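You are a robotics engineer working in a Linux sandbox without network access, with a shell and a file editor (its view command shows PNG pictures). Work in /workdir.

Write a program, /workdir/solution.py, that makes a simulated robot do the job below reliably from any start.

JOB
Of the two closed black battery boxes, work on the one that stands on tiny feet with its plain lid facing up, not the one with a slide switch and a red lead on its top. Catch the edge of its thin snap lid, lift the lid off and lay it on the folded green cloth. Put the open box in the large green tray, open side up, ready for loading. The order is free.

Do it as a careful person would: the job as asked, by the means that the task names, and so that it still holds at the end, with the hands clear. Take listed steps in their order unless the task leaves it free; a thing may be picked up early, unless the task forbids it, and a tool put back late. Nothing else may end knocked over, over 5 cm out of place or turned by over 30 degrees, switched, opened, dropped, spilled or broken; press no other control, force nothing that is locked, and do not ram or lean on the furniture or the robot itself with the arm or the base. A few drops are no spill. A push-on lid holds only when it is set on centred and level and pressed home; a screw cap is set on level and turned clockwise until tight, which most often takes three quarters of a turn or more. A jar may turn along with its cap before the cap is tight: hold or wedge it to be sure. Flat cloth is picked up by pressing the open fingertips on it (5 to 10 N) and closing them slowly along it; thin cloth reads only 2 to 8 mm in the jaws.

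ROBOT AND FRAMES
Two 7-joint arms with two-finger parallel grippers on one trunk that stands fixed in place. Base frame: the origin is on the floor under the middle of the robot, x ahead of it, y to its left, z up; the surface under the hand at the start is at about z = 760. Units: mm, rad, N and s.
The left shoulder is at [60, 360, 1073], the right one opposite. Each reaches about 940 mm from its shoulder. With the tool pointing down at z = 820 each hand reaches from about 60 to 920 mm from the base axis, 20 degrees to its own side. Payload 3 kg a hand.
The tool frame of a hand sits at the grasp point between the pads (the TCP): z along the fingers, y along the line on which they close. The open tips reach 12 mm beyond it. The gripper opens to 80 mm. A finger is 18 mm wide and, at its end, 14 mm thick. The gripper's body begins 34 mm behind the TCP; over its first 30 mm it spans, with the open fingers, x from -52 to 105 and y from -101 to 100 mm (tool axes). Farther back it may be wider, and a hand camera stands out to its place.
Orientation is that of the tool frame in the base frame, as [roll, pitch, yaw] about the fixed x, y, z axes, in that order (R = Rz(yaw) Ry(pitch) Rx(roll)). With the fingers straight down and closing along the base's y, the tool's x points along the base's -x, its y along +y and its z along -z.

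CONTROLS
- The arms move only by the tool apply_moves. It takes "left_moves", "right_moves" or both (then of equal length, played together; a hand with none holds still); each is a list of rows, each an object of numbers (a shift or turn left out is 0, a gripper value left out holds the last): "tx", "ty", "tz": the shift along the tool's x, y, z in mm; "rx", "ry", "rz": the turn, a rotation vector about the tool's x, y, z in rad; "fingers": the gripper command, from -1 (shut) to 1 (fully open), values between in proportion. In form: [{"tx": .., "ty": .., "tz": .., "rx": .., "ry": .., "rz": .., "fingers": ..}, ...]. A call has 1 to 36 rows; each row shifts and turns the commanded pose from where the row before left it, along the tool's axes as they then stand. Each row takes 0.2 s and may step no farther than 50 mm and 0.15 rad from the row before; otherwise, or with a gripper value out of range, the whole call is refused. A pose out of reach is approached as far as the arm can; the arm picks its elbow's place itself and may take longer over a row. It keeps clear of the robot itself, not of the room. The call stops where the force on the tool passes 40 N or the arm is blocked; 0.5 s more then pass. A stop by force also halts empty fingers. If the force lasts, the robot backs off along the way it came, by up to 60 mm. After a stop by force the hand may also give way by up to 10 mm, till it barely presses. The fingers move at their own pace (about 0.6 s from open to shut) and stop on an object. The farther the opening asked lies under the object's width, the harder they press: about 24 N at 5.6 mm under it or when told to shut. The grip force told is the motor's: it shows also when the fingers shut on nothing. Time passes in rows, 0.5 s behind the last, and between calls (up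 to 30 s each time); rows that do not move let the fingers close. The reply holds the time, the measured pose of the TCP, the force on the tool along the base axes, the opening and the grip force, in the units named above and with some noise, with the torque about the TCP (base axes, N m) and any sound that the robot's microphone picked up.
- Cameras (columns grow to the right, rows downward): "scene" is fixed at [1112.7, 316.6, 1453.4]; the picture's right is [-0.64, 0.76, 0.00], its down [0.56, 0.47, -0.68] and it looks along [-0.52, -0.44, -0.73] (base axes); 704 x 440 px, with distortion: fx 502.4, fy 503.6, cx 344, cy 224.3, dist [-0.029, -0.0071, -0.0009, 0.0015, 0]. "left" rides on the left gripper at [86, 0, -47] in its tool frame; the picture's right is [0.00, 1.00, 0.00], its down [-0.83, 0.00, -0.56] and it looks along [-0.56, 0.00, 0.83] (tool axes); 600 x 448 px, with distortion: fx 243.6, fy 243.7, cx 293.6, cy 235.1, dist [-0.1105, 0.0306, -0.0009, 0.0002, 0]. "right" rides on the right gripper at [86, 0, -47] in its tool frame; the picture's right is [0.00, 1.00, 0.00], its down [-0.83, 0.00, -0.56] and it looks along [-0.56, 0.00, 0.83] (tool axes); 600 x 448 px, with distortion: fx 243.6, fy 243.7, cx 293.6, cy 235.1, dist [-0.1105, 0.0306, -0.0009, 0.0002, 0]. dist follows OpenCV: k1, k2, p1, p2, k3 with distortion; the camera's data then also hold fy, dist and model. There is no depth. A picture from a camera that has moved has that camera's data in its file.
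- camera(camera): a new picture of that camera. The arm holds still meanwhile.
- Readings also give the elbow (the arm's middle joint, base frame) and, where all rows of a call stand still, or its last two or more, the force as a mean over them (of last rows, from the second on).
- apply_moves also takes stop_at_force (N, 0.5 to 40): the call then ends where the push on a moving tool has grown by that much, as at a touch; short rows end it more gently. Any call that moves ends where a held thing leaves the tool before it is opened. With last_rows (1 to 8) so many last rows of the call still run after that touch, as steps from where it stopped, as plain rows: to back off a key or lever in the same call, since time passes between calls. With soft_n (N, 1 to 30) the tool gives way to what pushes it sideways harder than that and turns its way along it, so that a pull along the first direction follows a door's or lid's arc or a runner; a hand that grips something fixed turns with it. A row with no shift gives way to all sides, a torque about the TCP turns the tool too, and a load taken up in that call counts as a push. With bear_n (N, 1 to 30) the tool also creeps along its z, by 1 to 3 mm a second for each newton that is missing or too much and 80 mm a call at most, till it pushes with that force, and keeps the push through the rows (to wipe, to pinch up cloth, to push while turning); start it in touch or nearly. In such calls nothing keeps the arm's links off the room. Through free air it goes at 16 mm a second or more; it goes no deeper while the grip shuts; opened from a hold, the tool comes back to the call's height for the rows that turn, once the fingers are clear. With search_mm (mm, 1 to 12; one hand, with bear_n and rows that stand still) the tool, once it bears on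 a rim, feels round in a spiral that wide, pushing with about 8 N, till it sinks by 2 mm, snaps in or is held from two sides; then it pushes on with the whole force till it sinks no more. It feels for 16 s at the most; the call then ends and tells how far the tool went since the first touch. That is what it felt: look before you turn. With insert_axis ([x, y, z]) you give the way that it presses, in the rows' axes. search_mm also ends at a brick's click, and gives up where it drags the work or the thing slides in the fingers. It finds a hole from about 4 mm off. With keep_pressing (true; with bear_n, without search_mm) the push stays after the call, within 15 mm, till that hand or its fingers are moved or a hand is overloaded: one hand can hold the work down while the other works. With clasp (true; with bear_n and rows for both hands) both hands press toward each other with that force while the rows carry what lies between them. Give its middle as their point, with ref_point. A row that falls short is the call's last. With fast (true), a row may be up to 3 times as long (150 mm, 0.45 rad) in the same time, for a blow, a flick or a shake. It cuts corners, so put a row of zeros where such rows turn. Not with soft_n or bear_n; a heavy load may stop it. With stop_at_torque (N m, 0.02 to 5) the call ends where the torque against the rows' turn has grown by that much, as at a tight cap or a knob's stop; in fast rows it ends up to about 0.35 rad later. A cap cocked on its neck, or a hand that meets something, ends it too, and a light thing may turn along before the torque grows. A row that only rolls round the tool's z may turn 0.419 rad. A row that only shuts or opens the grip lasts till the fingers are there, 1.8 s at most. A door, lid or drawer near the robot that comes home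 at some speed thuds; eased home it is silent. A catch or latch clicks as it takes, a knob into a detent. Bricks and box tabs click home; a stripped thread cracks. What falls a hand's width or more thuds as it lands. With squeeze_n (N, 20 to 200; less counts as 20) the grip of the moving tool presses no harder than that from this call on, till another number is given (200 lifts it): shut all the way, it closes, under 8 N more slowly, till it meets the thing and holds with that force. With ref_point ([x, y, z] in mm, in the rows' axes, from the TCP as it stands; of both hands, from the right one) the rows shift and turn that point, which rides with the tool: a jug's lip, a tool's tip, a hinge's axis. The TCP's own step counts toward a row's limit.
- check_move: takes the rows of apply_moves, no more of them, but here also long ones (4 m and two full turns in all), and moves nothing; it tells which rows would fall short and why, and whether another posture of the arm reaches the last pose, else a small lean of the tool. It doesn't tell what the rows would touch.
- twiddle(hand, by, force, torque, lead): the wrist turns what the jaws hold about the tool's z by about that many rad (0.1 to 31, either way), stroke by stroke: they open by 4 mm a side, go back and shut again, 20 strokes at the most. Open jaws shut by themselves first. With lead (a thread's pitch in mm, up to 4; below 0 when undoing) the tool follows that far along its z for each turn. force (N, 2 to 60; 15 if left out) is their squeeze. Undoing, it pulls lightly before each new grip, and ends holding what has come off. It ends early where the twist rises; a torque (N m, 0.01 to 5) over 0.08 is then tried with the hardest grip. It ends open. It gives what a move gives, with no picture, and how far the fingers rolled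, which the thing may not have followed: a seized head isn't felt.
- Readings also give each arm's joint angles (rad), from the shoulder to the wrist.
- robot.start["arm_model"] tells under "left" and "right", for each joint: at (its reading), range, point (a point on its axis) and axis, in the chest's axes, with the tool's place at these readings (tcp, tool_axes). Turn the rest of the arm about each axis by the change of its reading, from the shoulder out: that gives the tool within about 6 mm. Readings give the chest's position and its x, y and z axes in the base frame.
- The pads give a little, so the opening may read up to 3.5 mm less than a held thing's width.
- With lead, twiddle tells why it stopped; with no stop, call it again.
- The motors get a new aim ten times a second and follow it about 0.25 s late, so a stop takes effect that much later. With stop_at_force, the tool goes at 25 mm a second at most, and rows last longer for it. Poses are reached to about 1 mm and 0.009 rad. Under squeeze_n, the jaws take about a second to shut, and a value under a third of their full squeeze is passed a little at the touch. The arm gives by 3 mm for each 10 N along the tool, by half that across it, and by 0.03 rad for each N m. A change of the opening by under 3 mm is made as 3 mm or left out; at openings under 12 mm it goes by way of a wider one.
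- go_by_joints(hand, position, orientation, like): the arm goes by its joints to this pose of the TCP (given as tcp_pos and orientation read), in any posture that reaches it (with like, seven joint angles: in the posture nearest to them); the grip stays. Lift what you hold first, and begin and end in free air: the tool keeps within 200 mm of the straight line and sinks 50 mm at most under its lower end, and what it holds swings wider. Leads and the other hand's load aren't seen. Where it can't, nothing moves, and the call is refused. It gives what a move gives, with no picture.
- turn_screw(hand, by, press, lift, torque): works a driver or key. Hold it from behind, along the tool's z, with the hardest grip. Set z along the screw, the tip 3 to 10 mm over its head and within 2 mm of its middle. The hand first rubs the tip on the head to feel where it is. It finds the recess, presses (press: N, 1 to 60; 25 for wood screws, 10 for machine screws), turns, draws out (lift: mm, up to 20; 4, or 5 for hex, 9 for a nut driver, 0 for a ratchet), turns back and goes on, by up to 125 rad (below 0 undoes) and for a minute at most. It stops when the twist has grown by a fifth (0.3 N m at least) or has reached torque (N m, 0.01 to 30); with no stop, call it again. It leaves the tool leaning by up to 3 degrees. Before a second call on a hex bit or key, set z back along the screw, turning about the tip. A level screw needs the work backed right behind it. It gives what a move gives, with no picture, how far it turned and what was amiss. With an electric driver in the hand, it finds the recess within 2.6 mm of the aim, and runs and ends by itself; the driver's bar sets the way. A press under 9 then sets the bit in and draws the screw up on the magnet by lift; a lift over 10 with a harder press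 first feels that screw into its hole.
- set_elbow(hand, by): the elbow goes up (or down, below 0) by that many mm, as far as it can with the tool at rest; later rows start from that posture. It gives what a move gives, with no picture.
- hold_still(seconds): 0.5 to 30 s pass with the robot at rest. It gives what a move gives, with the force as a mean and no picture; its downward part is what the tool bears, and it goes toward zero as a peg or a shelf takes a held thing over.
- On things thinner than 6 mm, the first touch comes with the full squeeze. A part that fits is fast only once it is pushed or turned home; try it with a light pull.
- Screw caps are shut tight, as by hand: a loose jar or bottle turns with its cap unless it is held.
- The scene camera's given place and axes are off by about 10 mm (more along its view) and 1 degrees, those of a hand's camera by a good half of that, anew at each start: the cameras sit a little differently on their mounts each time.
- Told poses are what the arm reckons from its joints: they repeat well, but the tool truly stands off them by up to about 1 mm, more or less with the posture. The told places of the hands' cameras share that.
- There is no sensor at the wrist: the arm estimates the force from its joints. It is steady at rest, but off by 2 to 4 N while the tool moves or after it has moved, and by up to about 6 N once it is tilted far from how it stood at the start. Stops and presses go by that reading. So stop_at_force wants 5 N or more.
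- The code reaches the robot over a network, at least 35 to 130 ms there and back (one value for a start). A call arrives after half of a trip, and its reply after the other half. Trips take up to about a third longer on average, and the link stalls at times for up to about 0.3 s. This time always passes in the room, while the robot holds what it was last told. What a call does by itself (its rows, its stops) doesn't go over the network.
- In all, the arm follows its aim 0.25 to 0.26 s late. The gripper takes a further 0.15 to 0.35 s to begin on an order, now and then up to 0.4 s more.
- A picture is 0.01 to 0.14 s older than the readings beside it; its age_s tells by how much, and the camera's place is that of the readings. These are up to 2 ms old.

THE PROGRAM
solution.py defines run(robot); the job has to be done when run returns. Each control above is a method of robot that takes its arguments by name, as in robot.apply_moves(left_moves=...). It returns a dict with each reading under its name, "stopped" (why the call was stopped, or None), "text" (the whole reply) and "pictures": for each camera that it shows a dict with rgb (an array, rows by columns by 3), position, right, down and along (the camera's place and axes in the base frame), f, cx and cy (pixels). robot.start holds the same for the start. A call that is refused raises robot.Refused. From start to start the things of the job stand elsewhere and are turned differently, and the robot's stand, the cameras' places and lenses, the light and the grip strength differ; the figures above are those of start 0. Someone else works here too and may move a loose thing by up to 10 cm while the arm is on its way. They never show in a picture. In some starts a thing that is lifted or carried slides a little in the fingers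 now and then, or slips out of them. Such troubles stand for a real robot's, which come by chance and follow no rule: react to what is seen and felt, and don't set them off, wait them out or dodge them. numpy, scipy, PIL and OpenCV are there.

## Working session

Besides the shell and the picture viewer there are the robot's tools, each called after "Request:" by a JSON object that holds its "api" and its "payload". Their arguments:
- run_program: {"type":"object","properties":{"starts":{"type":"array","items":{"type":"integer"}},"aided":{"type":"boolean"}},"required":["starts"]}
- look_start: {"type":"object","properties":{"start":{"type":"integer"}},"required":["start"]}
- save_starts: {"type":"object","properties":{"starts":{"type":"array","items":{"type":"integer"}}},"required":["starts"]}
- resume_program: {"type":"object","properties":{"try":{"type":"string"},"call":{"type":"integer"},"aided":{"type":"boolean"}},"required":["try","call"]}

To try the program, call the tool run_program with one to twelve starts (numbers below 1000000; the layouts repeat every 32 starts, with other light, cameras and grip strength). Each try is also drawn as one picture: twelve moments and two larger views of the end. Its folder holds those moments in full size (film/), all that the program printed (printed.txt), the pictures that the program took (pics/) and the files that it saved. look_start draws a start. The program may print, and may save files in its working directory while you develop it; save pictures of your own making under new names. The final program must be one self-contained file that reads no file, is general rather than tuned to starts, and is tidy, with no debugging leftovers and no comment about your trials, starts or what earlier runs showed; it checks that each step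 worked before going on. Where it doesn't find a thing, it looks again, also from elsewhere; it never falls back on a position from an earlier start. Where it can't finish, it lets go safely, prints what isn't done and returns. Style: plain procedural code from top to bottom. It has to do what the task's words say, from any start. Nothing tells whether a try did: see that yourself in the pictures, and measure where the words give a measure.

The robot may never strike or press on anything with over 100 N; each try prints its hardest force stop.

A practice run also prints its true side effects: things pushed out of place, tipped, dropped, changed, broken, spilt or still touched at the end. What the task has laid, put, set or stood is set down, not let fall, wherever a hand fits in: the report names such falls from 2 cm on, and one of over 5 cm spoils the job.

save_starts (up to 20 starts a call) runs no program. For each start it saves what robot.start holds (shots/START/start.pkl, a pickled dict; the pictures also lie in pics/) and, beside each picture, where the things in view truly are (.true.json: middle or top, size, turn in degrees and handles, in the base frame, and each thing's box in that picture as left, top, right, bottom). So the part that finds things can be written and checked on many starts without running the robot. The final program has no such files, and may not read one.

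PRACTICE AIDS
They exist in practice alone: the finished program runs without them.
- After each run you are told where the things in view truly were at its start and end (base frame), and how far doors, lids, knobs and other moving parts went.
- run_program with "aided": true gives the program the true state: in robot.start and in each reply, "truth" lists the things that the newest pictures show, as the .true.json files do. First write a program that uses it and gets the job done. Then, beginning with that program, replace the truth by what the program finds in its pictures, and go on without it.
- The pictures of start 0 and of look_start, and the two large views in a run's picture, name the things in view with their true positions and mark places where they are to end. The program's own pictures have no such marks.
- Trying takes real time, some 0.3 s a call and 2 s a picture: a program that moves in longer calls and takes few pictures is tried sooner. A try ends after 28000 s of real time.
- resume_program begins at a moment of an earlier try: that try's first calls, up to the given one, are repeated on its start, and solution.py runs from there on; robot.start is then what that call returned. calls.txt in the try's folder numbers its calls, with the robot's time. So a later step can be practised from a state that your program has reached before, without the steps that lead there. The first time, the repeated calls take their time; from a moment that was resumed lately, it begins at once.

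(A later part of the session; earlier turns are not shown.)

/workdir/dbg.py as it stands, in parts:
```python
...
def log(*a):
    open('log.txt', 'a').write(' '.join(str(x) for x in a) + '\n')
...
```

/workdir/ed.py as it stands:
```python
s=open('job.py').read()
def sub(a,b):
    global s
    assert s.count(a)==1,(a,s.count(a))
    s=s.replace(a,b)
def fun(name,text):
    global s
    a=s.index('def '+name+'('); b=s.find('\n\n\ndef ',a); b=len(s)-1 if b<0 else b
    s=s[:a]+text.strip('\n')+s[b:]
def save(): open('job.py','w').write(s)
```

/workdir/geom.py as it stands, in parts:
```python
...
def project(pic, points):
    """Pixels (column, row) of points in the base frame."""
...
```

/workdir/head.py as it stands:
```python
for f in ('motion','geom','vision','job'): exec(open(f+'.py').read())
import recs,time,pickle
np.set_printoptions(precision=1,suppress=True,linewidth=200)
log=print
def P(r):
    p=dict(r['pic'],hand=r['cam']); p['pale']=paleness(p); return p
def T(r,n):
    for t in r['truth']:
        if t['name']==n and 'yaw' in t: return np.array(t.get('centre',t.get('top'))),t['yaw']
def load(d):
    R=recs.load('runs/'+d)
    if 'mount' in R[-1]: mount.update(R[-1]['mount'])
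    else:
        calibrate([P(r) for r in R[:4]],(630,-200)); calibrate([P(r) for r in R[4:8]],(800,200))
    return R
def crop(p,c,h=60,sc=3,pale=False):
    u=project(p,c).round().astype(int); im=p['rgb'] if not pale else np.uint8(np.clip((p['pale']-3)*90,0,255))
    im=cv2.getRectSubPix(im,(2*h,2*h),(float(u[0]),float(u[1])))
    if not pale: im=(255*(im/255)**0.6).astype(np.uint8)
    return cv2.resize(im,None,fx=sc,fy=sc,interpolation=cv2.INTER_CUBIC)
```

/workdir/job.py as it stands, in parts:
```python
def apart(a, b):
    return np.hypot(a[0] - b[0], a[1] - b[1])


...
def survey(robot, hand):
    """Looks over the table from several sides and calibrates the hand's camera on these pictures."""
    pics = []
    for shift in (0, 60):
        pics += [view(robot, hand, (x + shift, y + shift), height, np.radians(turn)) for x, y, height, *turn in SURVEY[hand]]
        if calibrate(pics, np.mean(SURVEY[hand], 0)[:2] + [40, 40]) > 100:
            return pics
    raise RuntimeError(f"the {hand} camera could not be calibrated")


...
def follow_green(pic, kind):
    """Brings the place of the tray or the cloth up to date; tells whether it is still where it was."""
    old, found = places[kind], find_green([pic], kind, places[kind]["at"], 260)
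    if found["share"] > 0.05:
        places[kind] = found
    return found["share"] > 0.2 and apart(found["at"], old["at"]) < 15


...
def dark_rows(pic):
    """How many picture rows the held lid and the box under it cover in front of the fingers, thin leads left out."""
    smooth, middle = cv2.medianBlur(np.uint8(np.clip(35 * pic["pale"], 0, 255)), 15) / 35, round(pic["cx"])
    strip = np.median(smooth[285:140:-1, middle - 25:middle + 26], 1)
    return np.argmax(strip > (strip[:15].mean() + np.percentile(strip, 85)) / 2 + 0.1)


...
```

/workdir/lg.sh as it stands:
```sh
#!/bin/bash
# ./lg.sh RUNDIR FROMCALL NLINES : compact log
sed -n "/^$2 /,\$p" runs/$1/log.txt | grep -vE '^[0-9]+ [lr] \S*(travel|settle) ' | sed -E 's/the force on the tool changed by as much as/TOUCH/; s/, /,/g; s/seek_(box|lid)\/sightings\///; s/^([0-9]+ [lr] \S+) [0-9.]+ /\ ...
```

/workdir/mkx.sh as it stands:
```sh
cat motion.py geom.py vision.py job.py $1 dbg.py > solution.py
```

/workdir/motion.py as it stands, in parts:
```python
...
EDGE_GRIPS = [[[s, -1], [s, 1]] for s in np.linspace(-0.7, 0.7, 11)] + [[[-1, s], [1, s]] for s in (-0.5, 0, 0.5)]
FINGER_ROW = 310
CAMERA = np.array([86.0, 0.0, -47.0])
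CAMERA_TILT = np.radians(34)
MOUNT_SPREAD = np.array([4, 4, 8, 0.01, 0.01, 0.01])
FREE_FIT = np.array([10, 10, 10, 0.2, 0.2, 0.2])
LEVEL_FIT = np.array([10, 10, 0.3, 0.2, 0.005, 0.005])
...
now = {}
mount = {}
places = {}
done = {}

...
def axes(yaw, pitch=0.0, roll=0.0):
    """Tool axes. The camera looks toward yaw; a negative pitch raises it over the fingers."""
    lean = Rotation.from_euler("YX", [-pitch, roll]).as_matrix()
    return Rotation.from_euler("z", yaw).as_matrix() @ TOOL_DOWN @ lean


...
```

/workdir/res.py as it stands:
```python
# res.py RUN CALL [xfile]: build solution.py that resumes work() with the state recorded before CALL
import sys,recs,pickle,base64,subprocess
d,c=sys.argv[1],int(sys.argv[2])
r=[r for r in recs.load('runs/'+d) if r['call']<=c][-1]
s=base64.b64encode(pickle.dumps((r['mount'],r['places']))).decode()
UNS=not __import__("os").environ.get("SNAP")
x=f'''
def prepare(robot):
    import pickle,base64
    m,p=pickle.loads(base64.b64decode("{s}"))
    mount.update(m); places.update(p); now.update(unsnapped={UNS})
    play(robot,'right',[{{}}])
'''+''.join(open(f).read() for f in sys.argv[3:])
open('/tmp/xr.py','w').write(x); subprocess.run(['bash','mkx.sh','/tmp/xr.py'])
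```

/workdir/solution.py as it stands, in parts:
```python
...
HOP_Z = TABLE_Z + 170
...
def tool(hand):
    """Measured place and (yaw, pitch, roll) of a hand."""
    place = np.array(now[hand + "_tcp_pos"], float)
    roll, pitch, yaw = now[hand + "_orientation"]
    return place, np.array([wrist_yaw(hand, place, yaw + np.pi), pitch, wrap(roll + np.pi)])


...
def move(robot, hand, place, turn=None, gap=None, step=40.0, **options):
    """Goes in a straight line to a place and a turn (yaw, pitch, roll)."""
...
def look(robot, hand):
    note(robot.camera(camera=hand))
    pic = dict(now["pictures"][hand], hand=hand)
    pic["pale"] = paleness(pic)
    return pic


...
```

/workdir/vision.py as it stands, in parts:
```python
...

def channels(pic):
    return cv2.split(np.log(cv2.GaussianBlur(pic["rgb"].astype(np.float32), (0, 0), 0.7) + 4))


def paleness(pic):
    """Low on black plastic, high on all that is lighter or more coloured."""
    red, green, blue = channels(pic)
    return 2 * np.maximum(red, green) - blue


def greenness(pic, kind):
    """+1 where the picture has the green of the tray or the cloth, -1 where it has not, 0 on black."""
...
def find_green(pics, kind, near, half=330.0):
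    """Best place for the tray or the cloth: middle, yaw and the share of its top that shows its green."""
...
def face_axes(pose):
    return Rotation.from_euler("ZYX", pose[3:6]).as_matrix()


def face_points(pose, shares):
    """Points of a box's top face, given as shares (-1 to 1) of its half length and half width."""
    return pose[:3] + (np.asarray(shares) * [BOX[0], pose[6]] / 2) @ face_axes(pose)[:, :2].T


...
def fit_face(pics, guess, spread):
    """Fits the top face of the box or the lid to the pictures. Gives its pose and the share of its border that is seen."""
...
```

View /workdir/pics/a.png

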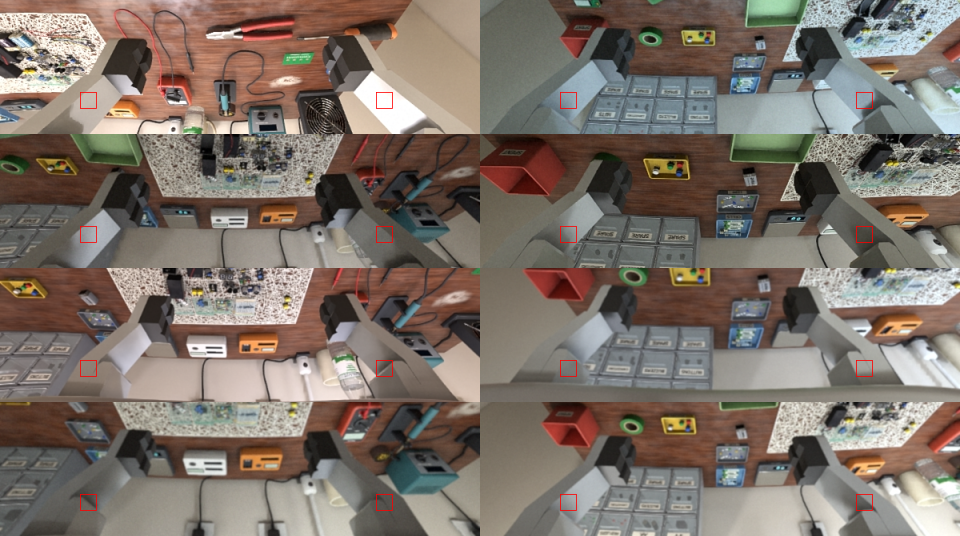

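```bash
cd /workdir && cat > t_wb2.py <<'E'
import pickle,numpy as np,cv2,sys
np.set_printoptions(precision=3,suppress=True,linewidth=200)
rows=pickle.load(open('/tmp/wb.pkl','rb'))
def lr(v):
    v=np.log(v.reshape(-1,3).astype(float)+4); return np.column_stack([v[:,1]-v[:,0],v[:,1]-v[:,2]])
S={}
for r in rows:
    if 'survey' in r['who']: S.setdefault((r['st'],r['cam']),[]).append(r['small'])
ref={}
for k,v in S.items():
    v=np.array(v); a=lr(v[:,:78]); o={}
    o['raw']=np.zeros(2)
    o['finger']=np.median(lr(np.concatenate([v[:,98:104,24:30],v[:,98:104,118:124]])),0)
    o['fingerw']=np.median(lr(np.concatenate([v[:,95:108,20:34],v[:,95:108,114:128]])),0)
    for q in (20,35): o[f'wood{q}']=np.median(a[a[:,0]<np.percentile(a[:,0],q)],0)
    o['both']=(o['finger']+o['wood35'])/2
    ref[k]=o
ok=lambda r,kind: kind in r and ('survey' in r['who'] or r['who']=='view' or 'inspect' in r['who'])
for kind in ('tray','cloth'):
  for cam in ('right','left'):
    rs=[r for r in rows if ok(r,kind) and r['cam']==cam]
    if not rs: continue
    for n in o:
        B=np.array([r[kind][:2]-ref[r['st'],cam][n] for r in rs])
        print(kind,cam,n,len(B),'mean',B.mean(0),'sd',B.std(0),'min',np.percentile(B,0.5,0),'max',np.percentile(B,99.5,0))
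for cam in ('left','right'):
  for n in o:
    F=np.array([v[n] for k,v in ref.items() if k[1]==cam]); print(cam,n,F.mean(0),F.std(0), ref[96,cam][n]-F.mean(0))
E
python3 t_wb2.py
```

```text
tray right raw 528 mean [0.145 0.304] sd [0.032 0.033] min [0.052 0.202] max [0.272 0.375]
tray right finger 528 mean [0.189 0.235] sd [0.017 0.029] min [0.153 0.163] max [0.226 0.317]
tray right fingerw 528 mean [0.193 0.232] sd [0.016 0.028] min [0.157 0.162] max [0.228 0.309]
tray right wood20 528 mean [ 0.607 -0.007] sd [0.01  0.023] min [ 0.581 -0.07 ] max [0.633 0.061]
tray right wood35 528 mean [0.581 0.023] sd [0.01  0.024] min [ 0.552 -0.039] max [0.605 0.096]
tray right both 528 mean [0.385 0.129] sd [0.012 0.025] min [0.354 0.064] max [0.412 0.199]
tray left raw 47 mean [0.166 0.373] sd [0.03  0.034] min [0.091 0.297] max [0.227 0.449]
tray left finger 47 mean [0.17  0.362] sd [0.011 0.027] min [0.149 0.304] max [0.194 0.418]
tray left fingerw 47 mean [0.179 0.347] sd [0.013 0.022] min [0.156 0.291] max [0.211 0.396]
tray left wood20 47 mean [0.565 0.137] sd [0.016 0.016] min [0.529 0.087] max [0.596 0.161]
tray left wood35 47 mean [0.512 0.184] sd [0.024 0.017] min [0.453 0.134] max [0.555 0.213]
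tray left both 47 mean [0.341 0.273] sd [0.015 0.019] min [0.307 0.219] max [0.365 0.31 ]
cloth right raw 376 mean [0.494 0.477] sd [0.057 0.045] min [0.363 0.358] max [0.672 0.563]
cloth right finger 376 mean [0.537 0.409] sd [0.045 0.046] min [0.438 0.295] max [0.626 0.502]
cloth right fingerw 376 mean [0.541 0.405] sd [0.045 0.046] min [0.445 0.296] max [0.628 0.485]
cloth right wood20 376 mean [0.955 0.166] sd [0.043 0.041] min [0.849 0.061] max [1.026 0.24 ]
cloth right wood35 376 mean [0.929 0.196] sd [0.043 0.042] min [0.823 0.093] max [1.    0.272]
cloth right both 376 mean [0.733 0.303] sd [0.044 0.043] min [0.636 0.197] max [0.809 0.387]
left raw [0. 0.] [0. 0.] [0. 0.]
left finger [-0.007  0.01 ] [0.029 0.029] [-0.032  0.038]
left fingerw [-0.015  0.024] [0.029 0.029] [-0.027  0.024]
left wood20 [-0.402  0.236] [0.031 0.032] [-0.031  0.024]
left wood35 [-0.35  0.19] [0.035 0.034] [-0.031  0.026]
left both [-0.179  0.1  ] [0.03  0.029] [-0.032  0.032]
right raw [0. 0.] [0. 0.] [0. 0.]
right finger [-0.044  0.069] [0.041 0.039] [ 0.138 -0.065]
right fingerw [-0.047  0.072] [0.041 0.039] [ 0.146 -0.072]
right wood20 [-0.461  0.31 ] [0.039 0.036] [ 0.144 -0.087]
right wood35 [-0.435  0.28 ] [0.039 0.036] [ 0.141 -0.083]
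right both [-0.239  0.175] [0.039 0.036] [ 0.14  -0.074]
```

```bash
cd /workdir && python3 - <<'E'
s=open('vision.py').read()
s=s.replace('''def channels(pic):
    return cv2.split(np.log(cv2.GaussianBlur(pic["rgb"].astype(np.float32), (0, 0), 0.7) + 4))
''','''def channels(pic):
    """Logarithms of red, green and blue, with the camera's colour cast taken out."""
    return cv2.split(np.log(cv2.GaussianBlur(pic["rgb"].astype(np.float32), (0, 0), 0.7) + 4) - cast[pic["hand"]])


def colour_cast(pics):
    """How far the reddest fifth of the pictures, the table's wood, is off its usual colour."""
    pixels = np.log(np.float32([pic["rgb"][:FINGER_ROW] for pic in pics]) + 4).reshape(-1, 3)
    tints = pixels - pixels[:, 1:2]
    return np.float32(np.clip(np.median(tints[tints[:, 0] > np.percentile(tints[:, 0], 80)], 0) - WOOD_TINT, -0.2, 0.2))
''')
open('vision.py','w').write(s)
s=open('motion.py').read()
s=s.replace('FINGER_ROW = 310\n','FINGER_ROW = 310\nWOOD_TINT = np.array([0.45, 0.0, -0.28])\n').replace('mount = {}\n','mount = {}\ncast = {"left": 0.0, "right": 0.0}\n')
open('motion.py','w').write(s)
exec(open('ed.py').read())
sub('''> 100:
            return pics
''','''> 100:
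            cast[hand] = colour_cast(pics)
            return pics
''')
sub('''calibrates the hand's camera on these pictures."""''','''calibrates the place and the colours of the hand's camera."""''')
save()
E
cat >> head.py <<'E'
def setcast(R):
    for h in cast: cast[h]=colour_cast([r['pic'] for r in R if r['cam']==h and 'survey' in r['who']])
E
cat > t_wb4.py <<'E'
exec(open('head.py').read())
import glob,sys
from multiprocessing import Pool
def one(d):
    R=load(d[5:]); out=[]
    if 'survey' not in R[0].get('who',''): return out
    for r in R[:40]:
        if not ('carry' in r['who'] or r['who']=='view'): continue
        kind='cloth' if 'lay_lid' in r['who'] else 'tray'
        p=dict(r['pic'],hand=r['cam'])
        if r['who']=='view':
            u=[np.hypot(*(project(p,[*r['places'][k]['at'],780])-[294,200])) for k in ('tray','cloth')]; kind=('tray','cloth')[int(np.argmin(u))]
        tr=[np.array(t.get('centre',t.get('top'))) for t in r['truth'] if t['name']==('kit tray' if kind=='tray' else 'folded cleaning cloth')]
        if not tr: continue
        res=[]
        for wb in (0,1):
            cast.update(left=0.0,right=0.0)
            if wb: setcast(R)
            f=find_green([p],kind,r['places'][kind]['at'],260); res+=[f['share'],apart(f['at'],tr[0])]
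        out.append((d[5:],r['call'],kind+('-carry-' if 'carry' in r['who'] else '-view-')+r['cam'],*res))
    return out
ds=[d for d in sorted(glob.glob('runs/0*_start*')) if d[5:8] in ('029','031','038','048')]
A=sum(Pool(4).map(one,ds),[])
for k in sorted({a[2] for a in A}):
    v=np.array([a[3:] for a in A if a[2]==k]); print(k,len(v),'min',v.min(0).round(2).tolist(),'10%',np.percentile(v,10,0).round(2).tolist(),'med',np.median(v,0).round(2).tolist(),'max',v.max(0).round(2).tolist())
for a in A:
    if a[5]<0.25 or a[6]>12: print(a[:3],np.round(a[3:],2).tolist())
E
nproc; time python3 t_wb4.py
```

```text
2
cloth-carry-right 31 min [0.5, 3.68, 0.6, 3.68] 10% [0.58, 4.91, 0.63, 4.91] med [0.66, 8.33, 0.68, 8.22] max [0.76, 13.63, 0.8, 13.63]
cloth-view-right 42 min [0.83, 0.38, 0.83, 0.38] 10% [0.84, 1.96, 0.84, 2.06] med [0.87, 3.24, 0.88, 3.65] max [1.0, 8.93, 1.0, 9.1]
tray-carry-left 37 min [0.23, 0.14, 0.22, 0.14] 10% [0.3, 0.57, 0.28, 0.57] med [0.35, 2.04, 0.33, 2.51] max [0.79, 4.35, 0.76, 4.67]
tray-carry-right 8 min [0.0, 1.32, 0.67, 1.23] 10% [0.0, 139.82, 0.68, 1.23] med [0.0, 282.61, 0.68, 1.74] max [0.88, 325.78, 0.88, 2.15]
tray-view-right 88 min [0.0, 0.65, 0.78, 0.65] 10% [0.81, 1.0, 0.83, 1.0] med [0.84, 1.89, 0.85, 1.89] max [0.95, 284.0, 0.94, 3.71]
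('031_start34', 31, 'tray-carry-left') [0.27, 2.55, 0.25, 2.55]
('038_start38', 146, 'cloth-carry-right') [0.68, 13.63, 0.68, 13.63]
('048_start102', 59, 'cloth-carry-right') [0.71, 13.61, 0.71, 13.61]
('048_start96', 49, 'tray-carry-left') [0.23, 4.35, 0.22, 4.35]
real	0m19.250s
user	0m33.902s
sys	0m2.173s
```

```bash
cd /workdir && sed -i 's/return found\["share"\] > 0.2 and/return found["share"] > 0.1 and/' job.py && python3 - <<'E'
import glob,re
for d in sorted(glob.glob('runs/0*_start*')):
    if d[5:8] not in ('024','025','029','031','038','048'): continue
    L=open(d+'/log.txt').read().split('\n')
    for i,l in enumerate(L):
        if 'PIC' in l and 'stand_in_tray/carry' in l and ' l ' in l:
            prev=L[i-1]; z=float(re.search(r'\[([^]]*)\]',prev)[1].split(',')[2])
            seq=[(re.search(r' g ([0-9.]+) ',x)[1]+('P' if 'pop' in x else '')+('T' if 'thud' in x else '')) for x in L[i-5:i] if ' g ' in x]
            f=re.search(r' g [0-9.]+ ([0-9.]+)',prev)[1]
            t=re.findall(r"\('(box|box lid)', \[\d+, -?\d+, (\d+)\], -?\d+, (\d+)",l)
            print(d[5:],f,' '.join(seq),[(a,round(int(b)-z),c) for a,b,c in t])
E
```

```text
024_start13 43.3 32.3 32.3 32.3P 32.3 32.3 [('box', -28, '44'), ('box lid', -21, '44')]
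024_start17 22.0 32.7 32.7 32.7 32.7 32.7 [('box', -10, '1'), ('box lid', 0, '1')]
024_start20 35.5 32.5 32.5 32.5 32.5 32.5 [('box', -6, '1'), ('box lid', 4, '1')]
024_start25 39.2 32.6 32.6 32.6 32.6 32.5 [('box', -8, '1'), ('box lid', 1, '1')]
025_start21 33.3 32.7 32.7 32.7 32.7 32.4P [('box', -10, '4'), ('box lid', 2, '1')]
025_start23 33.3 32.8 32.8 32.8 32.8 32.8 [('box', -8, '1'), ('box lid', 2, '1')]
025_start29 42.2 32.4 32.4 32.4 32.4 32.4P [('box', -12, '3'), ('box lid', 0, '1')]
025_start30 28.3 32.8 32.8 32.8 32.8 32.8P [('box', -9, '0'), ('box lid', 1, '0')]
025_start45 35.4 32.5 32.5 32.5 32.5 32.5P [('box', -10, '3'), ('box lid', 2, '1')]
025_start52 25.7 32.7 32.7 32.7 32.7 32.7 [('box', -9, '0'), ('box lid', 0, '0')]
029_start24 37.5 32.6 32.6 32.6 32.6 32.6 [('box', -8, '1'), ('box lid', 2, '1')]
029_start25 38.7 32.8 32.8 32.8 32.8 32.8 [('box', -8, '1'), ('box lid', 2, '2')]
029_start26 40.5 32.6 32.6 32.6 32.6 32.6 [('box', -8, '0'), ('box lid', 1, '0')]
029_start27 42.9 32.5 32.5 32.5 32.5 32.5P [('box', -8, '1'), ('box lid', 2, '1')]
029_start28 37.8 32.6 32.6 32.6 32.6 32.6P [('box', -8, '0'), ('box lid', 2, '0')]
029_start29 42.4 32.8 32.8 32.8 32.8 32.4P [('box', -11, '4'), ('box lid', 2, '0')]
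029_start30 27.9 32.8 32.8 32.8 32.8 32.8P [('box', -7, '0'), ('box lid', 3, '0')]
029_start45 34.4 32.5 32.5 32.5 32.5 32.5P [('box', -10, '3'), ('box lid', 3, '1')]
031_start31 23.1 32.8 32.8 32.8 32.8 32.8P [('box', -8, '0'), ('box lid', 2, '0')]
031_start32 35.9 32.6 32.6 32.6P 32.6 32.6 [('box', -7, '1'), ('box lid', 2, '1')]
031_start33 41.0 32.5 32.5 32.5 32.5 32.5 [('box', -7, '0'), ('box lid', 2, '0')]
031_start34 20.9 32.8P 32.8 32.8 32.8 32.8 [('box', -8, '0'), ('box lid', 2, '0')]
031_start35 32.0 32.5 32.5 32.5 32.5 32.5 [('box', -9, '0'), ('box lid', 1, '0')]
031_start56 22.1 32.6 32.6 32.6 32.6 32.6 [('box', -10, '1'), ('box lid', 0, '1')]
031_start57 35.7 32.8 32.8 32.8 32.8 32.8 [('box', -9, '0'), ('box lid', 1, '0')]
031_start60 40.4 43.1 33.0 33.0 33.0 33.0 [('box', -10, '3'), ('box lid', 0, '3')]
031_start61 39.9 32.6 32.6 32.6 32.6P 32.6 [('box', -9, '1'), ('box lid', 0, '1')]
031_start62 28.8 32.9 32.9 32.9P 32.9 32.6 [('box', -7, '0'), ('box lid', 3, '0')]
038_start36 44.1 32.5 32.5 32.5 32.5 32.5 [('box', -9, '0'), ('box lid', 0, '0')]
038_start37 24.5 32.8 32.8 32.8 32.8 32.8 [('box', -8, '1'), ('box lid', 1, '1')]
038_start38 21.5 32.6P 32.6 32.6 32.6 32.6 [('box', -12, '5'), ('box lid', 1, '0')]
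038_start39 40.3 32.7 32.7 32.7 32.7 32.7P [('box', -19, '30'), ('box lid', -11, '30')]
038_start40 23.2 32.8 32.8 32.8 32.8 32.8 [('box', -8, '0'), ('box lid', 1, '0')]
038_start41 44.5 32.7P 32.7 32.7 32.7 32.7 [('box', -7, '0'), ('box lid', 3, '0')]
038_start42 28.0 32.7 32.7 32.7 32.7 32.7P [('box', -9, '1'), ('box lid', 1, '1')]
038_start43 40.6 32.5 32.5 32.5 32.5 32.5P [('box', -11, '3'), ('box lid', -1, '3')]
038_start44 36.6 32.5 32.5 32.5 32.5 32.5P [('box', -9, '1'), ('box lid', 1, '1')]
038_start46 30.6 33.0 33.0 33.0 33.0 33.0 [('box', -8, '3'), ('box lid', 1, '3')]
048_start100 20.8 32.6 32.6 32.6 32.6 32.6 [('box', -10, '5'), ('box lid', 0, '5')]
048_start101 24.1 32.8 32.8 32.8 32.8 32.8 [('box', -9, '0'), ('box lid', 1, '0')]
048_start102 30.9 32.7 32.7 32.7 32.7 32.7 [('box', -9, '0'), ('box lid', 1, '0')]
048_start103 36.9 32.5 32.5 32.2P 32.2 32.0T [('box', -159, '0'), ('box lid', -22, '46')]
048_start104 22.2 32.7 32.7 32.7 32.7 32.7P [('box', -8, '1'), ('box lid', 2, '1')]
048_start105 44.7 32.4 32.4 32.4P 32.4 32.4 [('box', -8, '1'), ('box lid', 2, '1')]
048_start96 24.7 33.0 33.0 33.0 33.0 33.0 [('box', -8, '2'), ('box lid', 2, '2')]
048_start97 44.0 32.5 32.5 32.5 32.5 32.5 [('box', -8, '0'), ('box lid', 1, '0')]
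048_start98 39.5 32.6 32.6 32.6 32.6 32.6 [('box', -12, '3'), ('box lid', 2, '88')]
048_start99 39.1 32.6 32.6 32.6 32.6 32.6 [('box', -8, '1'), ('box lid', 2, '1')]
```

```bash
cd /workdir && python3 - <<'E'
import glob,re
seen=set()
for d in sorted(glob.glob('runs/0*_start*')):
    try: L=open(d+'/log.txt').read().split('\n')
    except: continue
    if int(d[5:8])<13: continue
    t0=None;prevp=None;dist=0
    for i,l in enumerate(L):
        m=re.match(r'(\d+) ([lr]) (\S+) ([0-9.]+) \[([^]]*)\].* g ([0-9.]+) ([0-9.]+)',l)
        if not m: continue
        p=[float(x) for x in m[5].split(',')]
        if m[3].endswith('fingers') and float(m[7])>10: t0=float(m[4]); dist=0; prevp=p
        elif t0 is not None:
            dist+=sum((a-b)**2 for a,b in zip(p,prevp))**.5; prevp=p
        if 'left the' in l or 'thud' in l:
            nxt=[x for x in L[i:i+12] if 'PIC' in x and "('box" in x][:1]
            print(d[5:],m[1],m[2],m[3][-28:],p,'dt',round(float(m[4])-(t0 or 0),1),'d',int(dist),'THUD' if 'thud' in l else '','LEFT' if 'left the' in l else '',re.sub(r"[' ]",'',nxt[0][nxt[0].index('('):]) if nxt else '')
E
```

```text
015_start11 8 r work [668.5, -130.7, 811.7] dt 199.3 d 0  LEFT (box,[667,-132,771],-114,0)(boxlid,[665,-138,780],-121,1)
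021_start13 27 l move_box [851.8, 175.1, 809.6] dt 1.4 d 32  LEFT (box,[862,174,770],-94,0)(boxlid,[862,174,779],-94,0)
021_start13 40 l move_box [842.5, 78.1, 820.9] dt 3.5 d 141  LEFT (box,[838,108,770],-96,0)(boxlid,[838,108,779],-96,0)
024_start13 119 r lift_lid [633.0, -59.0, 797.3] dt 1.7 d 5  LEFT (box,[635,-53,771],-142,0)(boxlid,[631,-56,780],-149,0)
024_start13 143 r lay_lid/carry [646.3, -229.4, 817.7] dt 6.1 d 200  LEFT (box,[634,-54,771],-141,0)(boxlid,[651,-177,778],-151,23)
024_start13 161 r pick_lid [644.7, -170.2, 815.2] dt 1.9 d 36  LEFT (box,[632,-67,771],-145,0)(boxlid,[674,-108,854],-179,90)
024_start13 169 r lid/sightings/inspect/travel [682.7, -232.0, 874.6] dt 12.0 d 534  LEFT (box,[632,-67,771],-145,0)(boxlid,[737,-208,761],35,180)
025_start45 27 l move_box [855.3, 172.7, 816.5] dt 1.2 d 37  LEFT (box,[857,174,770],-93,0)
025_start45 50 l move_box [841.3, 63.1, 820.5] dt 3.7 d 154  LEFT (box,[831,73,770],-90,0)(boxlid,[831,73,779],-90,0)
025_start45 143 r lay_lid/carry [675.8, -437.3, 819.1] dt 9.5 d 422 THUD  (box,[676,-436,795],-178,7)(boxlid,[676,-437,806],-178,7)
025_start45 147 r lay_lid/carry [693.5, -548.1, 819.0] dt 12.8 d 534 THUD  (box,[694,-547,795],-178,7)(boxlid,[694,-547,806],-178,7)
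031_start31 58 r lay_lid/carry [605.1, -148.0, 820.5] dt 4.7 d 136  LEFT (box,[584,-39,771],179,0)(boxlid,[598,-119,768],179,15)
031_start31 77 r lay_lid/carry [608.9, -168.2, 814.2] dt 3.7 d 89  LEFT (box,[577,-43,771],-176,0)(boxlid,[616,-142,763],-5,180)
031_start60 28 l move_box [847.2, -16.3, 819.5] dt 3.9 d 133  LEFT (box,[838,-1,771],-83,3)(boxlid,[838,-2,780],-83,3)
031_start60 90 r lay_lid/carry [659.4, -293.0, 820.6] dt 5.2 d 190  LEFT (box,[666,-130,772],-144,2)(boxlid,[660,-262,761],-126,0)
037_start31 204 r lift_lid [575.2, -27.8, 797.2] dt 1.0 d 7  LEFT (box,[585,-36,771],-36,180)(boxlid,[585,-133,763],-6,180)
038_start38 124 r lift_lid [663.9, -70.1, 816.5] dt 1.7 d 24  LEFT (box,[666,-73,771],-119,0)(boxlid,[665,-71,781],-120,0)
038_start43 58 r lay_lid/carry [679.8, -310.3, 828.8] dt 5.7 d 252  LEFT (box,[632,-101,771],-142,0)(boxlid,[671,-281,773],-149,21)
038_start46 28 l move_box [798.9, 53.4, 822.0] dt 3.5 d 114  LEFT (box,[792,90,771],-93,3)(boxlid,[792,89,780],-93,3)
038_start46 77 r lay_lid/carry [651.2, -351.6, 830.3] dt 6.0 d 292  LEFT (box,[615,-101,771],178,0)(boxlid,[645,-319,775],-175,23)
038_start46 95 r pick_lid [644.8, -300.9, 793.6] dt 1.3 d 20  LEFT (box,[615,-101,771],178,0)(boxlid,[640,-320,775],-165,22)
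046_start31 31 l move_box/turn_over [589.9, 141.2, 979.8] dt 3.9 d 167 THUD  (box,[557,-55,917],164,175)(boxlid,[586,53,762],-51,1)
048_start100 60 r lay_lid/carry [552.7, -383.8, 830.7] dt 5.7 d 280  LEFT (box,[502,-147,771],-107,0)(boxlid,[545,-356,781],-110,0)
048_start103 30 l move_box/stand_in_tray/carry [596.9, -114.2, 930.3] dt 9.8 d 528 THUD  (box,[622,-54,771],179,0)(boxlid,[598,-122,908],-178,46)
048_start103 76 r lay_lid/carry [593.4, -201.7, 814.5] dt 4.5 d 197  LEFT (box,[740,-70,769],-65,1)
048_start96 34 l move_box [853.6, 124.4, 821.6] dt 1.6 d 45  LEFT (box,[854,125,771],-95,2)(boxlid,[854,124,780],-95,2)
048_start97 61 r lay_lid/set_down/lower [653.3, -378.0, 794.6] dt 11.6 d 356  LEFT (box,[641,-94,771],-110,1)(boxlid,[654,-379,781],-110,0)
048_start98 28 l move_box [796.6, 20.4, 821.1] dt 3.7 d 143  LEFT (box,[793,50,771],-83,3)(boxlid,[809,56,780],-93,3)
048_start98 236 l move_box [784.0, 49.4, 821.5] dt 1.6 d 41  LEFT (box,[794,49,771],-85,3)(boxlid,[811,52,780],-94,3)
```

```bash
cd /workdir && cat mkx.sh && cat > x10.py <<'E'
def work(robot):
    h='left'
    look(robot,h)
    p,turn=tool(h)
    move(robot,h,[*p[:2],HOP_Z],step=25); look(robot,h)
    a=tool(h)[0]; b=np.array([596.9,-114.2,930.3]); y0=turn[0]
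    for k in range(1,6):
        move(robot,h,a+(b-a)*k/5,(y0-1.514*k/5,turn[1]),step=25); look(robot,h)
def run_end(): pass
set_down=lambda *a: None
rest=lambda *a: None
E
python3 - <<'E'
s=open('/workdir/res.py').read()
s=s.replace("(r['mount'],r['places'])","(r['mount'],r['places'],{h:__import__('head').colour_cast([q['pic'] for q in R if q['cam']==h and 'survey' in q['who']]) for h in ('left','right')})").replace("r=[r for r in recs.load('runs/'+d) if","R=recs.load('runs/'+d)\nr=[r for r in R if").replace("m,p=pickle","m,p,c=pickle").replace("mount.update(m);","mount.update(m); cast.update(c);")
open('/workdir/res.py','w').write(s)
E
python3 res.py 048_start103 28 x10.py; grep -n "def work\|def prepare" solution.py
```

```text
cat motion.py geom.py vision.py job.py $1 dbg.py > solution.py
875:def prepare(robot):
886:def work(robot):
929:def prepare(robot):
934:def work(robot):
```

Request:
{"api": "resume_program", "payload": {"try": "048_start103", "call": 28, "aided": true}}

```text
start 103: the program ran to its end; ended at 58 s after 14 calls; force stops 0; side effects: box a/cap is still touched; box a was dropped, not set down; footed battery box was let fall 12 cm into its place; picture: runs/049_start103/film.png
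truly, at the start (base frame, mm): footed battery box middle [814.0, 173.0, 770.0], turned -94.0 degrees; folded cleaning cloth middle [601.0, -346.0, 770.0], turned -113.0 degrees; kit tray top [583.0, -90.0, 763.0], turned -90.0 degrees; purple nine volt battery middle [697.0, 266.0, 769.0], turned -89.0 degrees; kit tray middle [583.0, -90.0, 775.0], turned -90.0 degrees; red battery lead middle [715.0, 202.0, 771.0]; black battery lead middle [717.0, 204.0, 770.0]; alkaline battery middle [698.0, 289.0, 768.0], turned 3.0 degrees; alkaline battery middle [698.0, 303.0, 768.0], turned 3.0 degrees; barrel plug middle [700.0, 153.0, 766.0], turned 107.0 degrees; flat battery box middle [739.0, 227.0, 771.0], turned 86.0 degrees; flat battery box lid middle [739.0, 227.0, 762.0], turned 86.0 degrees; nine volt holder middle [734.0, 175.0, 771.0], turned -99.0 degrees; red jumper wire middle [665.0, 362.0, 762.0]; red jumper wire middle [679.0, 364.0, 762.0]; gas sensor middle [770.0, 252.0, 769.0], turned -92.0 degrees
truly, at the end (base frame, mm): footed battery box middle [592.0, -68.0, 771.0], turned 159.0 degrees; folded cleaning cloth middle [601.0, -346.0, 770.0], turned -113.0 degrees; kit tray top [583.0, -92.0, 763.0], turned -90.0 degrees; footed battery box lid middle [597.0, -122.0, 908.0], turned -178.0 degrees; red battery lead middle [610.0, -117.0, 777.0]; black battery lead middle [612.0, -118.0, 777.0]; kit tray middle [583.0, -92.0, 775.0], turned -90.0 degrees; propeller middle [508.0, -516.0, 804.0], turned to 0.0 degrees (shut 0.0, open 360.0); motor module middle [500.0, -510.0, 780.0], turned -90.0 degrees; lamp module middle [600.0, -510.0, 775.0], turned -90.0 degrees; red button cap middle [823.0, -223.0, 773.0], slid to -0.0 (shut 0.0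, open 0.0); push button middle [823.0, -223.0, 765.0], turned -78.0 degrees; voltmeter module middle [700.0, -510.0, 771.0], turned -90.0 degrees; green button cap middle [831.0, -243.0, 773.0], slid to -0.0 (shut 0.0, open 0.0); push button middle [831.0, -243.0, 765.0], turned -40.0 degrees; worn grey nine volt battery middle [871.0, -80.0, 768.0], turned -76.0 degrees
truly, parts that move: red button cap slides from 0 (shut) to 0 (open) mm: -0 at the start, -0 to -0 on the way, -0 at the end; propeller turns from 0 (shut) to 360 (open) degrees: 0 at the start, 0 to 0 on the way, 0 at the end; yellow button cap slides from 0 (shut) to 0 (open) mm: -0 at the start, -0 to -0 on the way, -0 at the end; green button cap slides from 0 (shut) to 0 (open) mm: -0 at the start, -0 to -0 on the way, -0 at the end
NOT done: the lid lies on the cloth
NOT done: the open box stands in the tray
```

```bash
cd /workdir && ./lg.sh 049_start103 1 30; python3 recs.py 0.5 4 049_start103:0-6 048_start104:10
```

```text
1 r prepare [500.1,-499.6,1000.4] [-3.138,-0.174,3.14] [1.0,-1.2,1.4] g 80.1 0.1 
2 l look (box[797,63,792],-91,46) (lid[804,63,799],-91,46)
3 l work [795.3,63.1,930.3] [3.142,-0.431,-0.072] [3.5,0.9,1.7] g 32.2 37.6 
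4 l look (box[797,63,901],-91,46) (lid[804,63,908],-91,46)
5 l work [755.2,27.8,930.1] [-3.14,-0.435,-0.372] [1.7,1.3,1.4] g 32.2 38.0 
6 l look (box[757,28,901],-108,46) (lid[763,26,908],-108,46)
7 l work [715.9,-7.5,930.6] [3.136,-0.433,-0.679] [1.1,0.9,-0.4] g 32.2 38.7 
8 l look (box[717,-8,902],-126,46) (lid[723,-12,908],-126,46)
9 l work [676.8,-43.3,930.4] [3.14,-0.431,-0.981] [2.1,1.1,1.1] g 32.2 38.4 
10 l look (box[678,-44,901],-143,46) (lid[682,-49,908],-143,46)
11 l work [636.3,-78.6,930.3] [3.142,-0.426,-1.283] [0.5,1.4,0.3] g 32.0 37.3 heard: thud
12 l look (box[592,-68,771],159,0) (lid[639,-85,908],-160,47)
13 l work [596.7,-114.5,930.2] [-3.141,-0.433,-1.583] [1.1,2.3,-1.0] g 32.0 37.6 
14 l look (box[592,-68,771],159,0) (lid[597,-122,908],-178,46)
PRINT NOT done: the lid lies on the cloth
PRINT NOT done: the open box stands in the tray
```

View /workdir/pics/a.png

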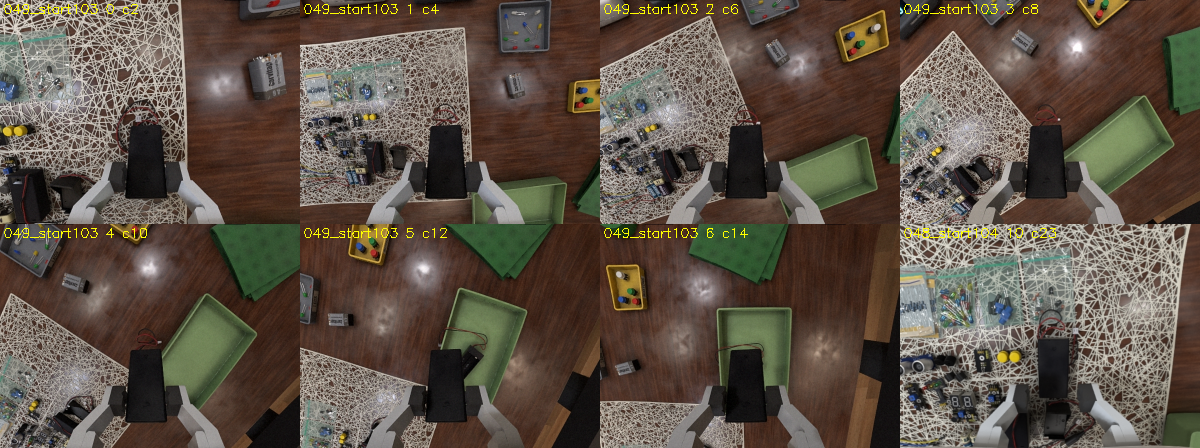

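```bash
cd /workdir; grep -E "thing|hover \[|plan|draw|picked|pinch|heard|left the|move_box/(fingers|set_down/let_go/fingers)|carry \(" runs/048_start98/log.txt | sed -E 's/, /,/g; s/ +/ /g; s/PIC [0-9]+ //; s/\(.box lid.,/(lid/; s/\(.box.,/(box/' | cut -c1-150 | uniq | head -70
```

```text
 thing plain [814. 121.3 778.4] [175.9 0.3 0.4] 1.0 0.02 0.032 0.1
 hover [813.4 121.1 778.5] [176.1 0.3 0.4] 0.95
26 l move_box/fingers 41.8 [803.8,121.4,779.5] [3.138,-0.433,-0.069] [0.4,1.1,2.3] g 32.5 39.3 heard: pop
28 l move_box 45.5 [796.6,20.4,821.1] [3.138,-0.431,-0.068] [0.2,0.3,1.0] g 0.0 30.1 the held thing left the tool; the commanded 
 thing plain [808.2 54.2 779.6] [175.9 1.6 -5.9] 0.61 0.02 0.035 0.09
 hover [808.4 54. 779.6] [175.9 1.6 -5.8] 0.72
 thing hollow [740.5 193.1 783.2] [175.8 1.1 -15.2] 0.6 0.05 0.154 0.58
 thing plain [822.2 40.7 774.4] [-18.4 13.6 -5.7] 0.62 0.02 0.036 2.0
 plan 3.5 [822.2 40.7 774.4] 163 32
 draw [822.2 32.7 774.4] 90 0 35
88 l pick_lid/draw_lid/come_down_on/travel/rise 128.4 [822.1,40.9,834.9] [-3.135,-0.432,-0.3] [-0.4,0.6,1.8] g 41.5 0.0 
89 l pick_lid/draw_lid/come_down_on/travel 129.9 [822.5,33.3,835.7] [3.041,-0.436,0.0] [0.2,0.6,0.8] g 3.1 0.1 
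90 l pick_lid/draw_lid/come_down_on/lower 132.5 [821.7,32.3,796.7] [3.041,-0.436,0.0] [-0.5,0.1,0.9] g 3.1 0.1 
91 l pick_lid/draw_lid/come_down_on/lower 134.0 [822.0,32.2,795.9] [3.041,-0.436,-0.002] [-0.5,0.4,2.6] g 3.1 0.1 the force on the tool changed by as 
92 l pick_lid/draw_lid/come_down_on/lower 135.6 [822.0,32.5,795.7] [3.042,-0.436,-0.002] [-0.6,0.1,3.6] g 3.1 0.1 the force on the tool changed by as 
93 l pick_lid/draw_lid/rise 137.1 [821.8,32.9,834.9] [3.041,-0.436,0.0] [-0.4,0.4,-1.0] g 3.1 0.0 
 thing plain [817. 45. 777.5] [-16.1 7.9 -7.5] 0.61 0.02 0.038 0.1
 hover [809.8 45.9 777.5] [-13. 7.9 -7.5] 0.63
 thing hollow [794. 50. 779.2] [ 1.1 -1.3 -0.1] 0.6 0.04 0.144 0.31
 thing hollow [794.1 50.1 779.2] [ 1. -1.4 -0.2] 0.6 0.04 0.15 0.26
 thing hollow [793.4 50.1 778.9] [ 1. -2. -0.6] 0.63 0.03 0.156 0.26
 hover [793.1 50.1 779.2] [ 1. -1.3 -0.1] 0.43
 thing hollow [793.6 50. 779. ] [ 0.9 -2.4 -0.2] 0.6 0.03 0.158 0.27
 thing hollow [793.6 50. 779.7] [ 0.9 -2.5 -0.7] 0.62 0.04 0.162 0.27
 hover [793.6 50.1 779. ] [ 1.5 -2.4 -0.2] 0.41
235 l move_box/fingers 339.0 [784.1,49.8,779.9] [3.14,-0.391,0.019] [-0.1,0.3,0.5] g 32.6 39.2 
236 l move_box 340.6 [784.0,49.4,821.5] [-3.135,-0.433,0.017] [0.2,0.6,0.4] g 0.0 28.1 the held thing left the tool; the commanded 
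 thing hollow [794.3 46.7 780.1] [185.8 3. -3.5] 0.6 0.06 0.191 0.32
 thing hollow [794. 46.6 780. ] [185.8 2.8 -4.5] 0.61 0.05 0.189 0.35
 thing hollow [794.1 46.8 780.4] [185.8 3.4 -4.8] 0.61 0.05 0.184 0.33
 thing hollow [740.7 193.4 784. ] [176.5 2.4 -15.4] 0.6 0.06 0.154 0.53
 hover [793.6 46.5 780.1] [185.8 3. -3.5] 0.45
324 l move_box/fingers 466.6 [784.9,46.0,782.2] [3.14,-0.388,0.101] [-0.2,0.5,4.3] g 32.6 39.3 
329 l move_box/stand_in_tray/carry (box[602,-178,918],175,3) (lid[617,-193,932],104,88)
335 l move_box/set_down/let_go/fingers 486.8 [582.4,-81.0,785.4] [3.138,-0.436,-1.634] [-2.5,0.4,-0.3] g 42.7 0.0 
 thing hollow [581.5 -94. 771.9] [ 90.7 -16.2 -7.2] 0.88 0.06 0.205 0.48
 thing plain [ 617.8 -112.1 765.4] [89.2 -3.9 -6.4] 0.73 0.02 0.027 0.05
 thing hollow [579.9 -94.5 779.4] [87.7 -0.7 -1.9] 0.94 0.05 0.211 0.3
 thing plain [ 617.4 -110.8 769.7] [89.8 -7. -3.1] 0.78 0.02 0.026 0.04
 plan -0.6 [ 617.4 -110.8 769.7] 180 67
 picked -6.3 67.3
368 r lay_lid/carry (box[579,-95,772],178,4) (lid[627,-403,804],-3,176)
 thing hollow [581.3 -95.3 772. ] [ 91.6 -16. -7.9] 0.96 0.06 0.21 0.52
 thing plain [ 629. -403.7 781.1] [87.4 -1.3 -2.7] 0.99 0.03 0.053 0.16
```

```bash
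cd /workdir && cat > t_hold.py <<'E'
exec(open('head.py').read())
import glob,re
def carried(pose, before, after):
    turn = axes(*after[1]) @ axes(*before[1]).T
    angles = Rotation.from_matrix(turn @ face_axes(pose)).as_euler("ZYX")
    return np.array([*after[0] + turn @ (pose[:3] - before[0]), *angles, pose[6]])
def tl(l,h):
    a=re.findall(r'\[([^]]*)\]',l); now[h+'_tcp_pos']=eval(a[0]); now[h+'_orientation']=eval(a[1]); return tool(h)
for d in sorted(glob.glob('runs/0*_start*')):
    if d[5:8] not in ('024','038','048','031','049'): continue
    L=open(d+'/log.txt').read().split('\n'); R=None
    if d[5:8]!='049': pose=None
    else:
        pose=np.array([812.4,172.3,777.6,*np.radians([176,.5,0]),32]); before=tl('[802.6,173.2,778.6] [3.14,-0.433,-0.064]','left'); L=['8 l x [795.5,63.2,821.3] [3.142,-0.431,-0.072] g 3']+L
    for i,l in enumerate(L):
        if l.startswith('  hover'):
            a=re.findall(r'\[([^]]*)\]',l); pose=np.array([*map(float,a[0].split()),*np.radians(list(map(float,a[1].split()))),32])
        if re.match(r'\d+ l move_box/fingers',l): before=tl(l,'left')
        if re.match(r'\d+ l .* g ',l): after=tl(l,'left')
        if 'PIC' in l and ('stand_in_tray/carry' in l or 'look' in l) and ' l ' in l:
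            R=R or load(d[5:]); r=R[int(l.split()[2])]; p=P(r)
            e=carried(pose,before,after)
            f,share=fit_face([p],e,LEVEL_FIT); g,s2=fit_face([p],e,FREE_FIT)
            row=project(p,face_points(e,[[1,0],[-1,0]]))[:,1].min()
            t=re.findall(r"\('(box|box lid)', \[\d+, -?\d+, (\d+)\], -?\d+, (\d+)",l)
            print(d[5:],'rows',dark_rows(p),round(285-row),'level',round(share,2),round(apart(f,e),1),'free',round(s2,2),round(np.linalg.norm((g-e)[:3]),1),np.degrees(g[4:6]-e[4:6]).round(),[(round(int(b)-after[0][2]),int(c)) for a,b,c in t])
E
python3 t_hold.py
```

```text
024_start13 rows 56 66 level 0.48 3.6 free 0.55 15.4 [ -1. -13.] [(-28, 44), (-21, 44)]
024_start17 rows 56 52 level 1.0 1.2 free 1.0 1.4 [-1.  1.] [(-10, 1), (0, 1)]
024_start20 rows 50 46 level 1.0 0.8 free 1.0 1.8 [1. 1.] [(-6, 1), (4, 1)]
024_start25 rows 37 26 level 1.0 1.4 free 1.0 2.0 [-1.  0.] [(-8, 1), (1, 1)]
031_start31 rows 59 62 level 0.7 2.0 free 1.0 2.5 [-1.  0.] [(-8, 0), (2, 0)]
031_start32 rows 47 42 level 1.0 0.7 free 1.0 1.3 [ 0. -0.] [(-7, 1), (2, 1)]
031_start33 rows 56 51 level 1.0 0.6 free 1.0 1.8 [ 0. -0.] [(-7, 0), (2, 0)]
031_start34 rows 57 49 level 0.7 1.6 free 1.0 2.6 [-1.  0.] [(-8, 0), (2, 0)]
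031_start35 rows 56 53 level 1.0 0.4 free 1.0 1.2 [-1.  1.] [(-9, 0), (1, 0)]
031_start56 rows 56 53 level 1.0 0.7 free 1.0 0.8 [ 1. -1.] [(-10, 1), (0, 1)]
031_start57 rows 50 48 level 1.0 0.2 free 1.0 1.2 [-1.  2.] [(-9, 0), (1, 0)]
031_start60 rows 48 44 level 1.0 0.6 free 1.0 0.7 [-0. -1.] [(-10, 3), (0, 3)]
031_start61 rows 63 56 level 0.88 2.2 free 0.91 2.8 [1. 1.] [(-9, 1), (0, 1)]
031_start62 rows 52 43 level 1.0 2.2 free 1.0 2.6 [1. 1.] [(-7, 0), (3, 0)]
038_start36 rows 48 40 level 1.0 1.0 free 1.0 1.4 [0. 0.] [(-9, 0), (0, 0)]
038_start37 rows 62 58 level 1.0 1.4 free 1.0 1.9 [ 0. -0.] [(-8, 1), (1, 1)]
038_start38 rows 47 44 level 1.0 1.0 free 1.0 2.4 [-1.  0.] [(-12, 5), (1, 0)]
038_start39 rows 50 47 level 0.62 2.3 free 0.97 12.5 [-15.   0.] [(-19, 30), (-11, 30)]
038_start40 rows 57 54 level 0.97 1.2 free 0.97 1.6 [-0. -1.] [(-8, 0), (1, 0)]
038_start41 rows 49 46 level 1.0 0.2 free 1.0 1.2 [-1.  1.] [(-7, 0), (3, 0)]
038_start42 rows 63 59 level 1.0 1.9 free 1.0 2.1 [-1. -2.] [(-9, 1), (1, 1)]
038_start43 rows 58 58 level 1.0 2.0 free 1.0 2.8 [-1.  0.] [(-11, 3), (-1, 3)]
038_start44 rows 70 67 level 0.97 1.2 free 0.97 2.2 [-1. -0.] [(-9, 1), (1, 1)]
038_start46 rows 47 44 level 0.95 2.2 free 1.0 2.1 [-1. -2.] [(-8, 3), (1, 3)]
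048_start100 rows 55 52 level 1.0 1.2 free 1.0 1.8 [-2.  1.] [(-10, 5), (0, 5)]
048_start101 rows 43 38 level 1.0 2.8 free 1.0 2.8 [0. 0.] [(-9, 0), (1, 0)]
048_start102 rows 30 23 level 1.0 0.5 free 1.0 1.0 [1. 1.] [(-9, 0), (1, 0)]
048_start103 rows 34 40 level 0.74 2.5 free 0.76 13.0 [-5.  7.] [(-159, 0), (-22, 46)]
048_start104 rows 44 40 level 1.0 1.0 free 1.0 1.1 [-0. -1.] [(-8, 1), (2, 1)]
048_start105 rows 61 57 level 0.85 0.9 free 0.88 1.3 [-0. -1.] [(-8, 1), (2, 1)]
048_start96 rows 57 53 level 1.0 0.3 free 1.0 1.2 [1. 0.] [(-8, 2), (2, 2)]
048_start97 rows 47 40 level 1.0 1.1 free 1.0 1.8 [-0. -0.] [(-8, 0), (1, 0)]
048_start98 rows 58 39 level 0.77 6.0 free 0.62 1.2 [-0. -0.] [(-12, 3), (2, 88)]
048_start99 rows 50 44 level 1.0 1.5 free 1.0 1.6 [2. 1.] [(-8, 1), (2, 1)]
049_start103 rows 37 43 level 0.61 3.9 free 0.88 5.4 [-2.  1.] [(-29, 46), (-22, 46)]
049_start103 rows 35 43 level 0.7 3.9 free 0.73 18.6 [-4. 17.] [(-29, 46), (-22, 46)]
049_start103 rows 35 42 level 0.78 3.1 free 0.83 3.0 [-0.  1.] [(-29, 46), (-22, 46)]
049_start103 rows 35 43 level 0.65 3.6 free 0.74 4.3 [0. 1.] [(-29, 46), (-23, 46)]
049_start103 rows 35 42 level 0.7 3.5 free 0.7 3.9 [-2.  1.] [(-29, 46), (-22, 46)]
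049_start103 rows 35 41 level 0.0 0.0 free 0.0 0.0 [0. 0.] [(-159, 0), (-22, 47)]
049_start103 rows 35 40 level 0.65 2.7 free 0.0 0.0 [0. 0.] [(-159, 0), (-22, 46)]
```

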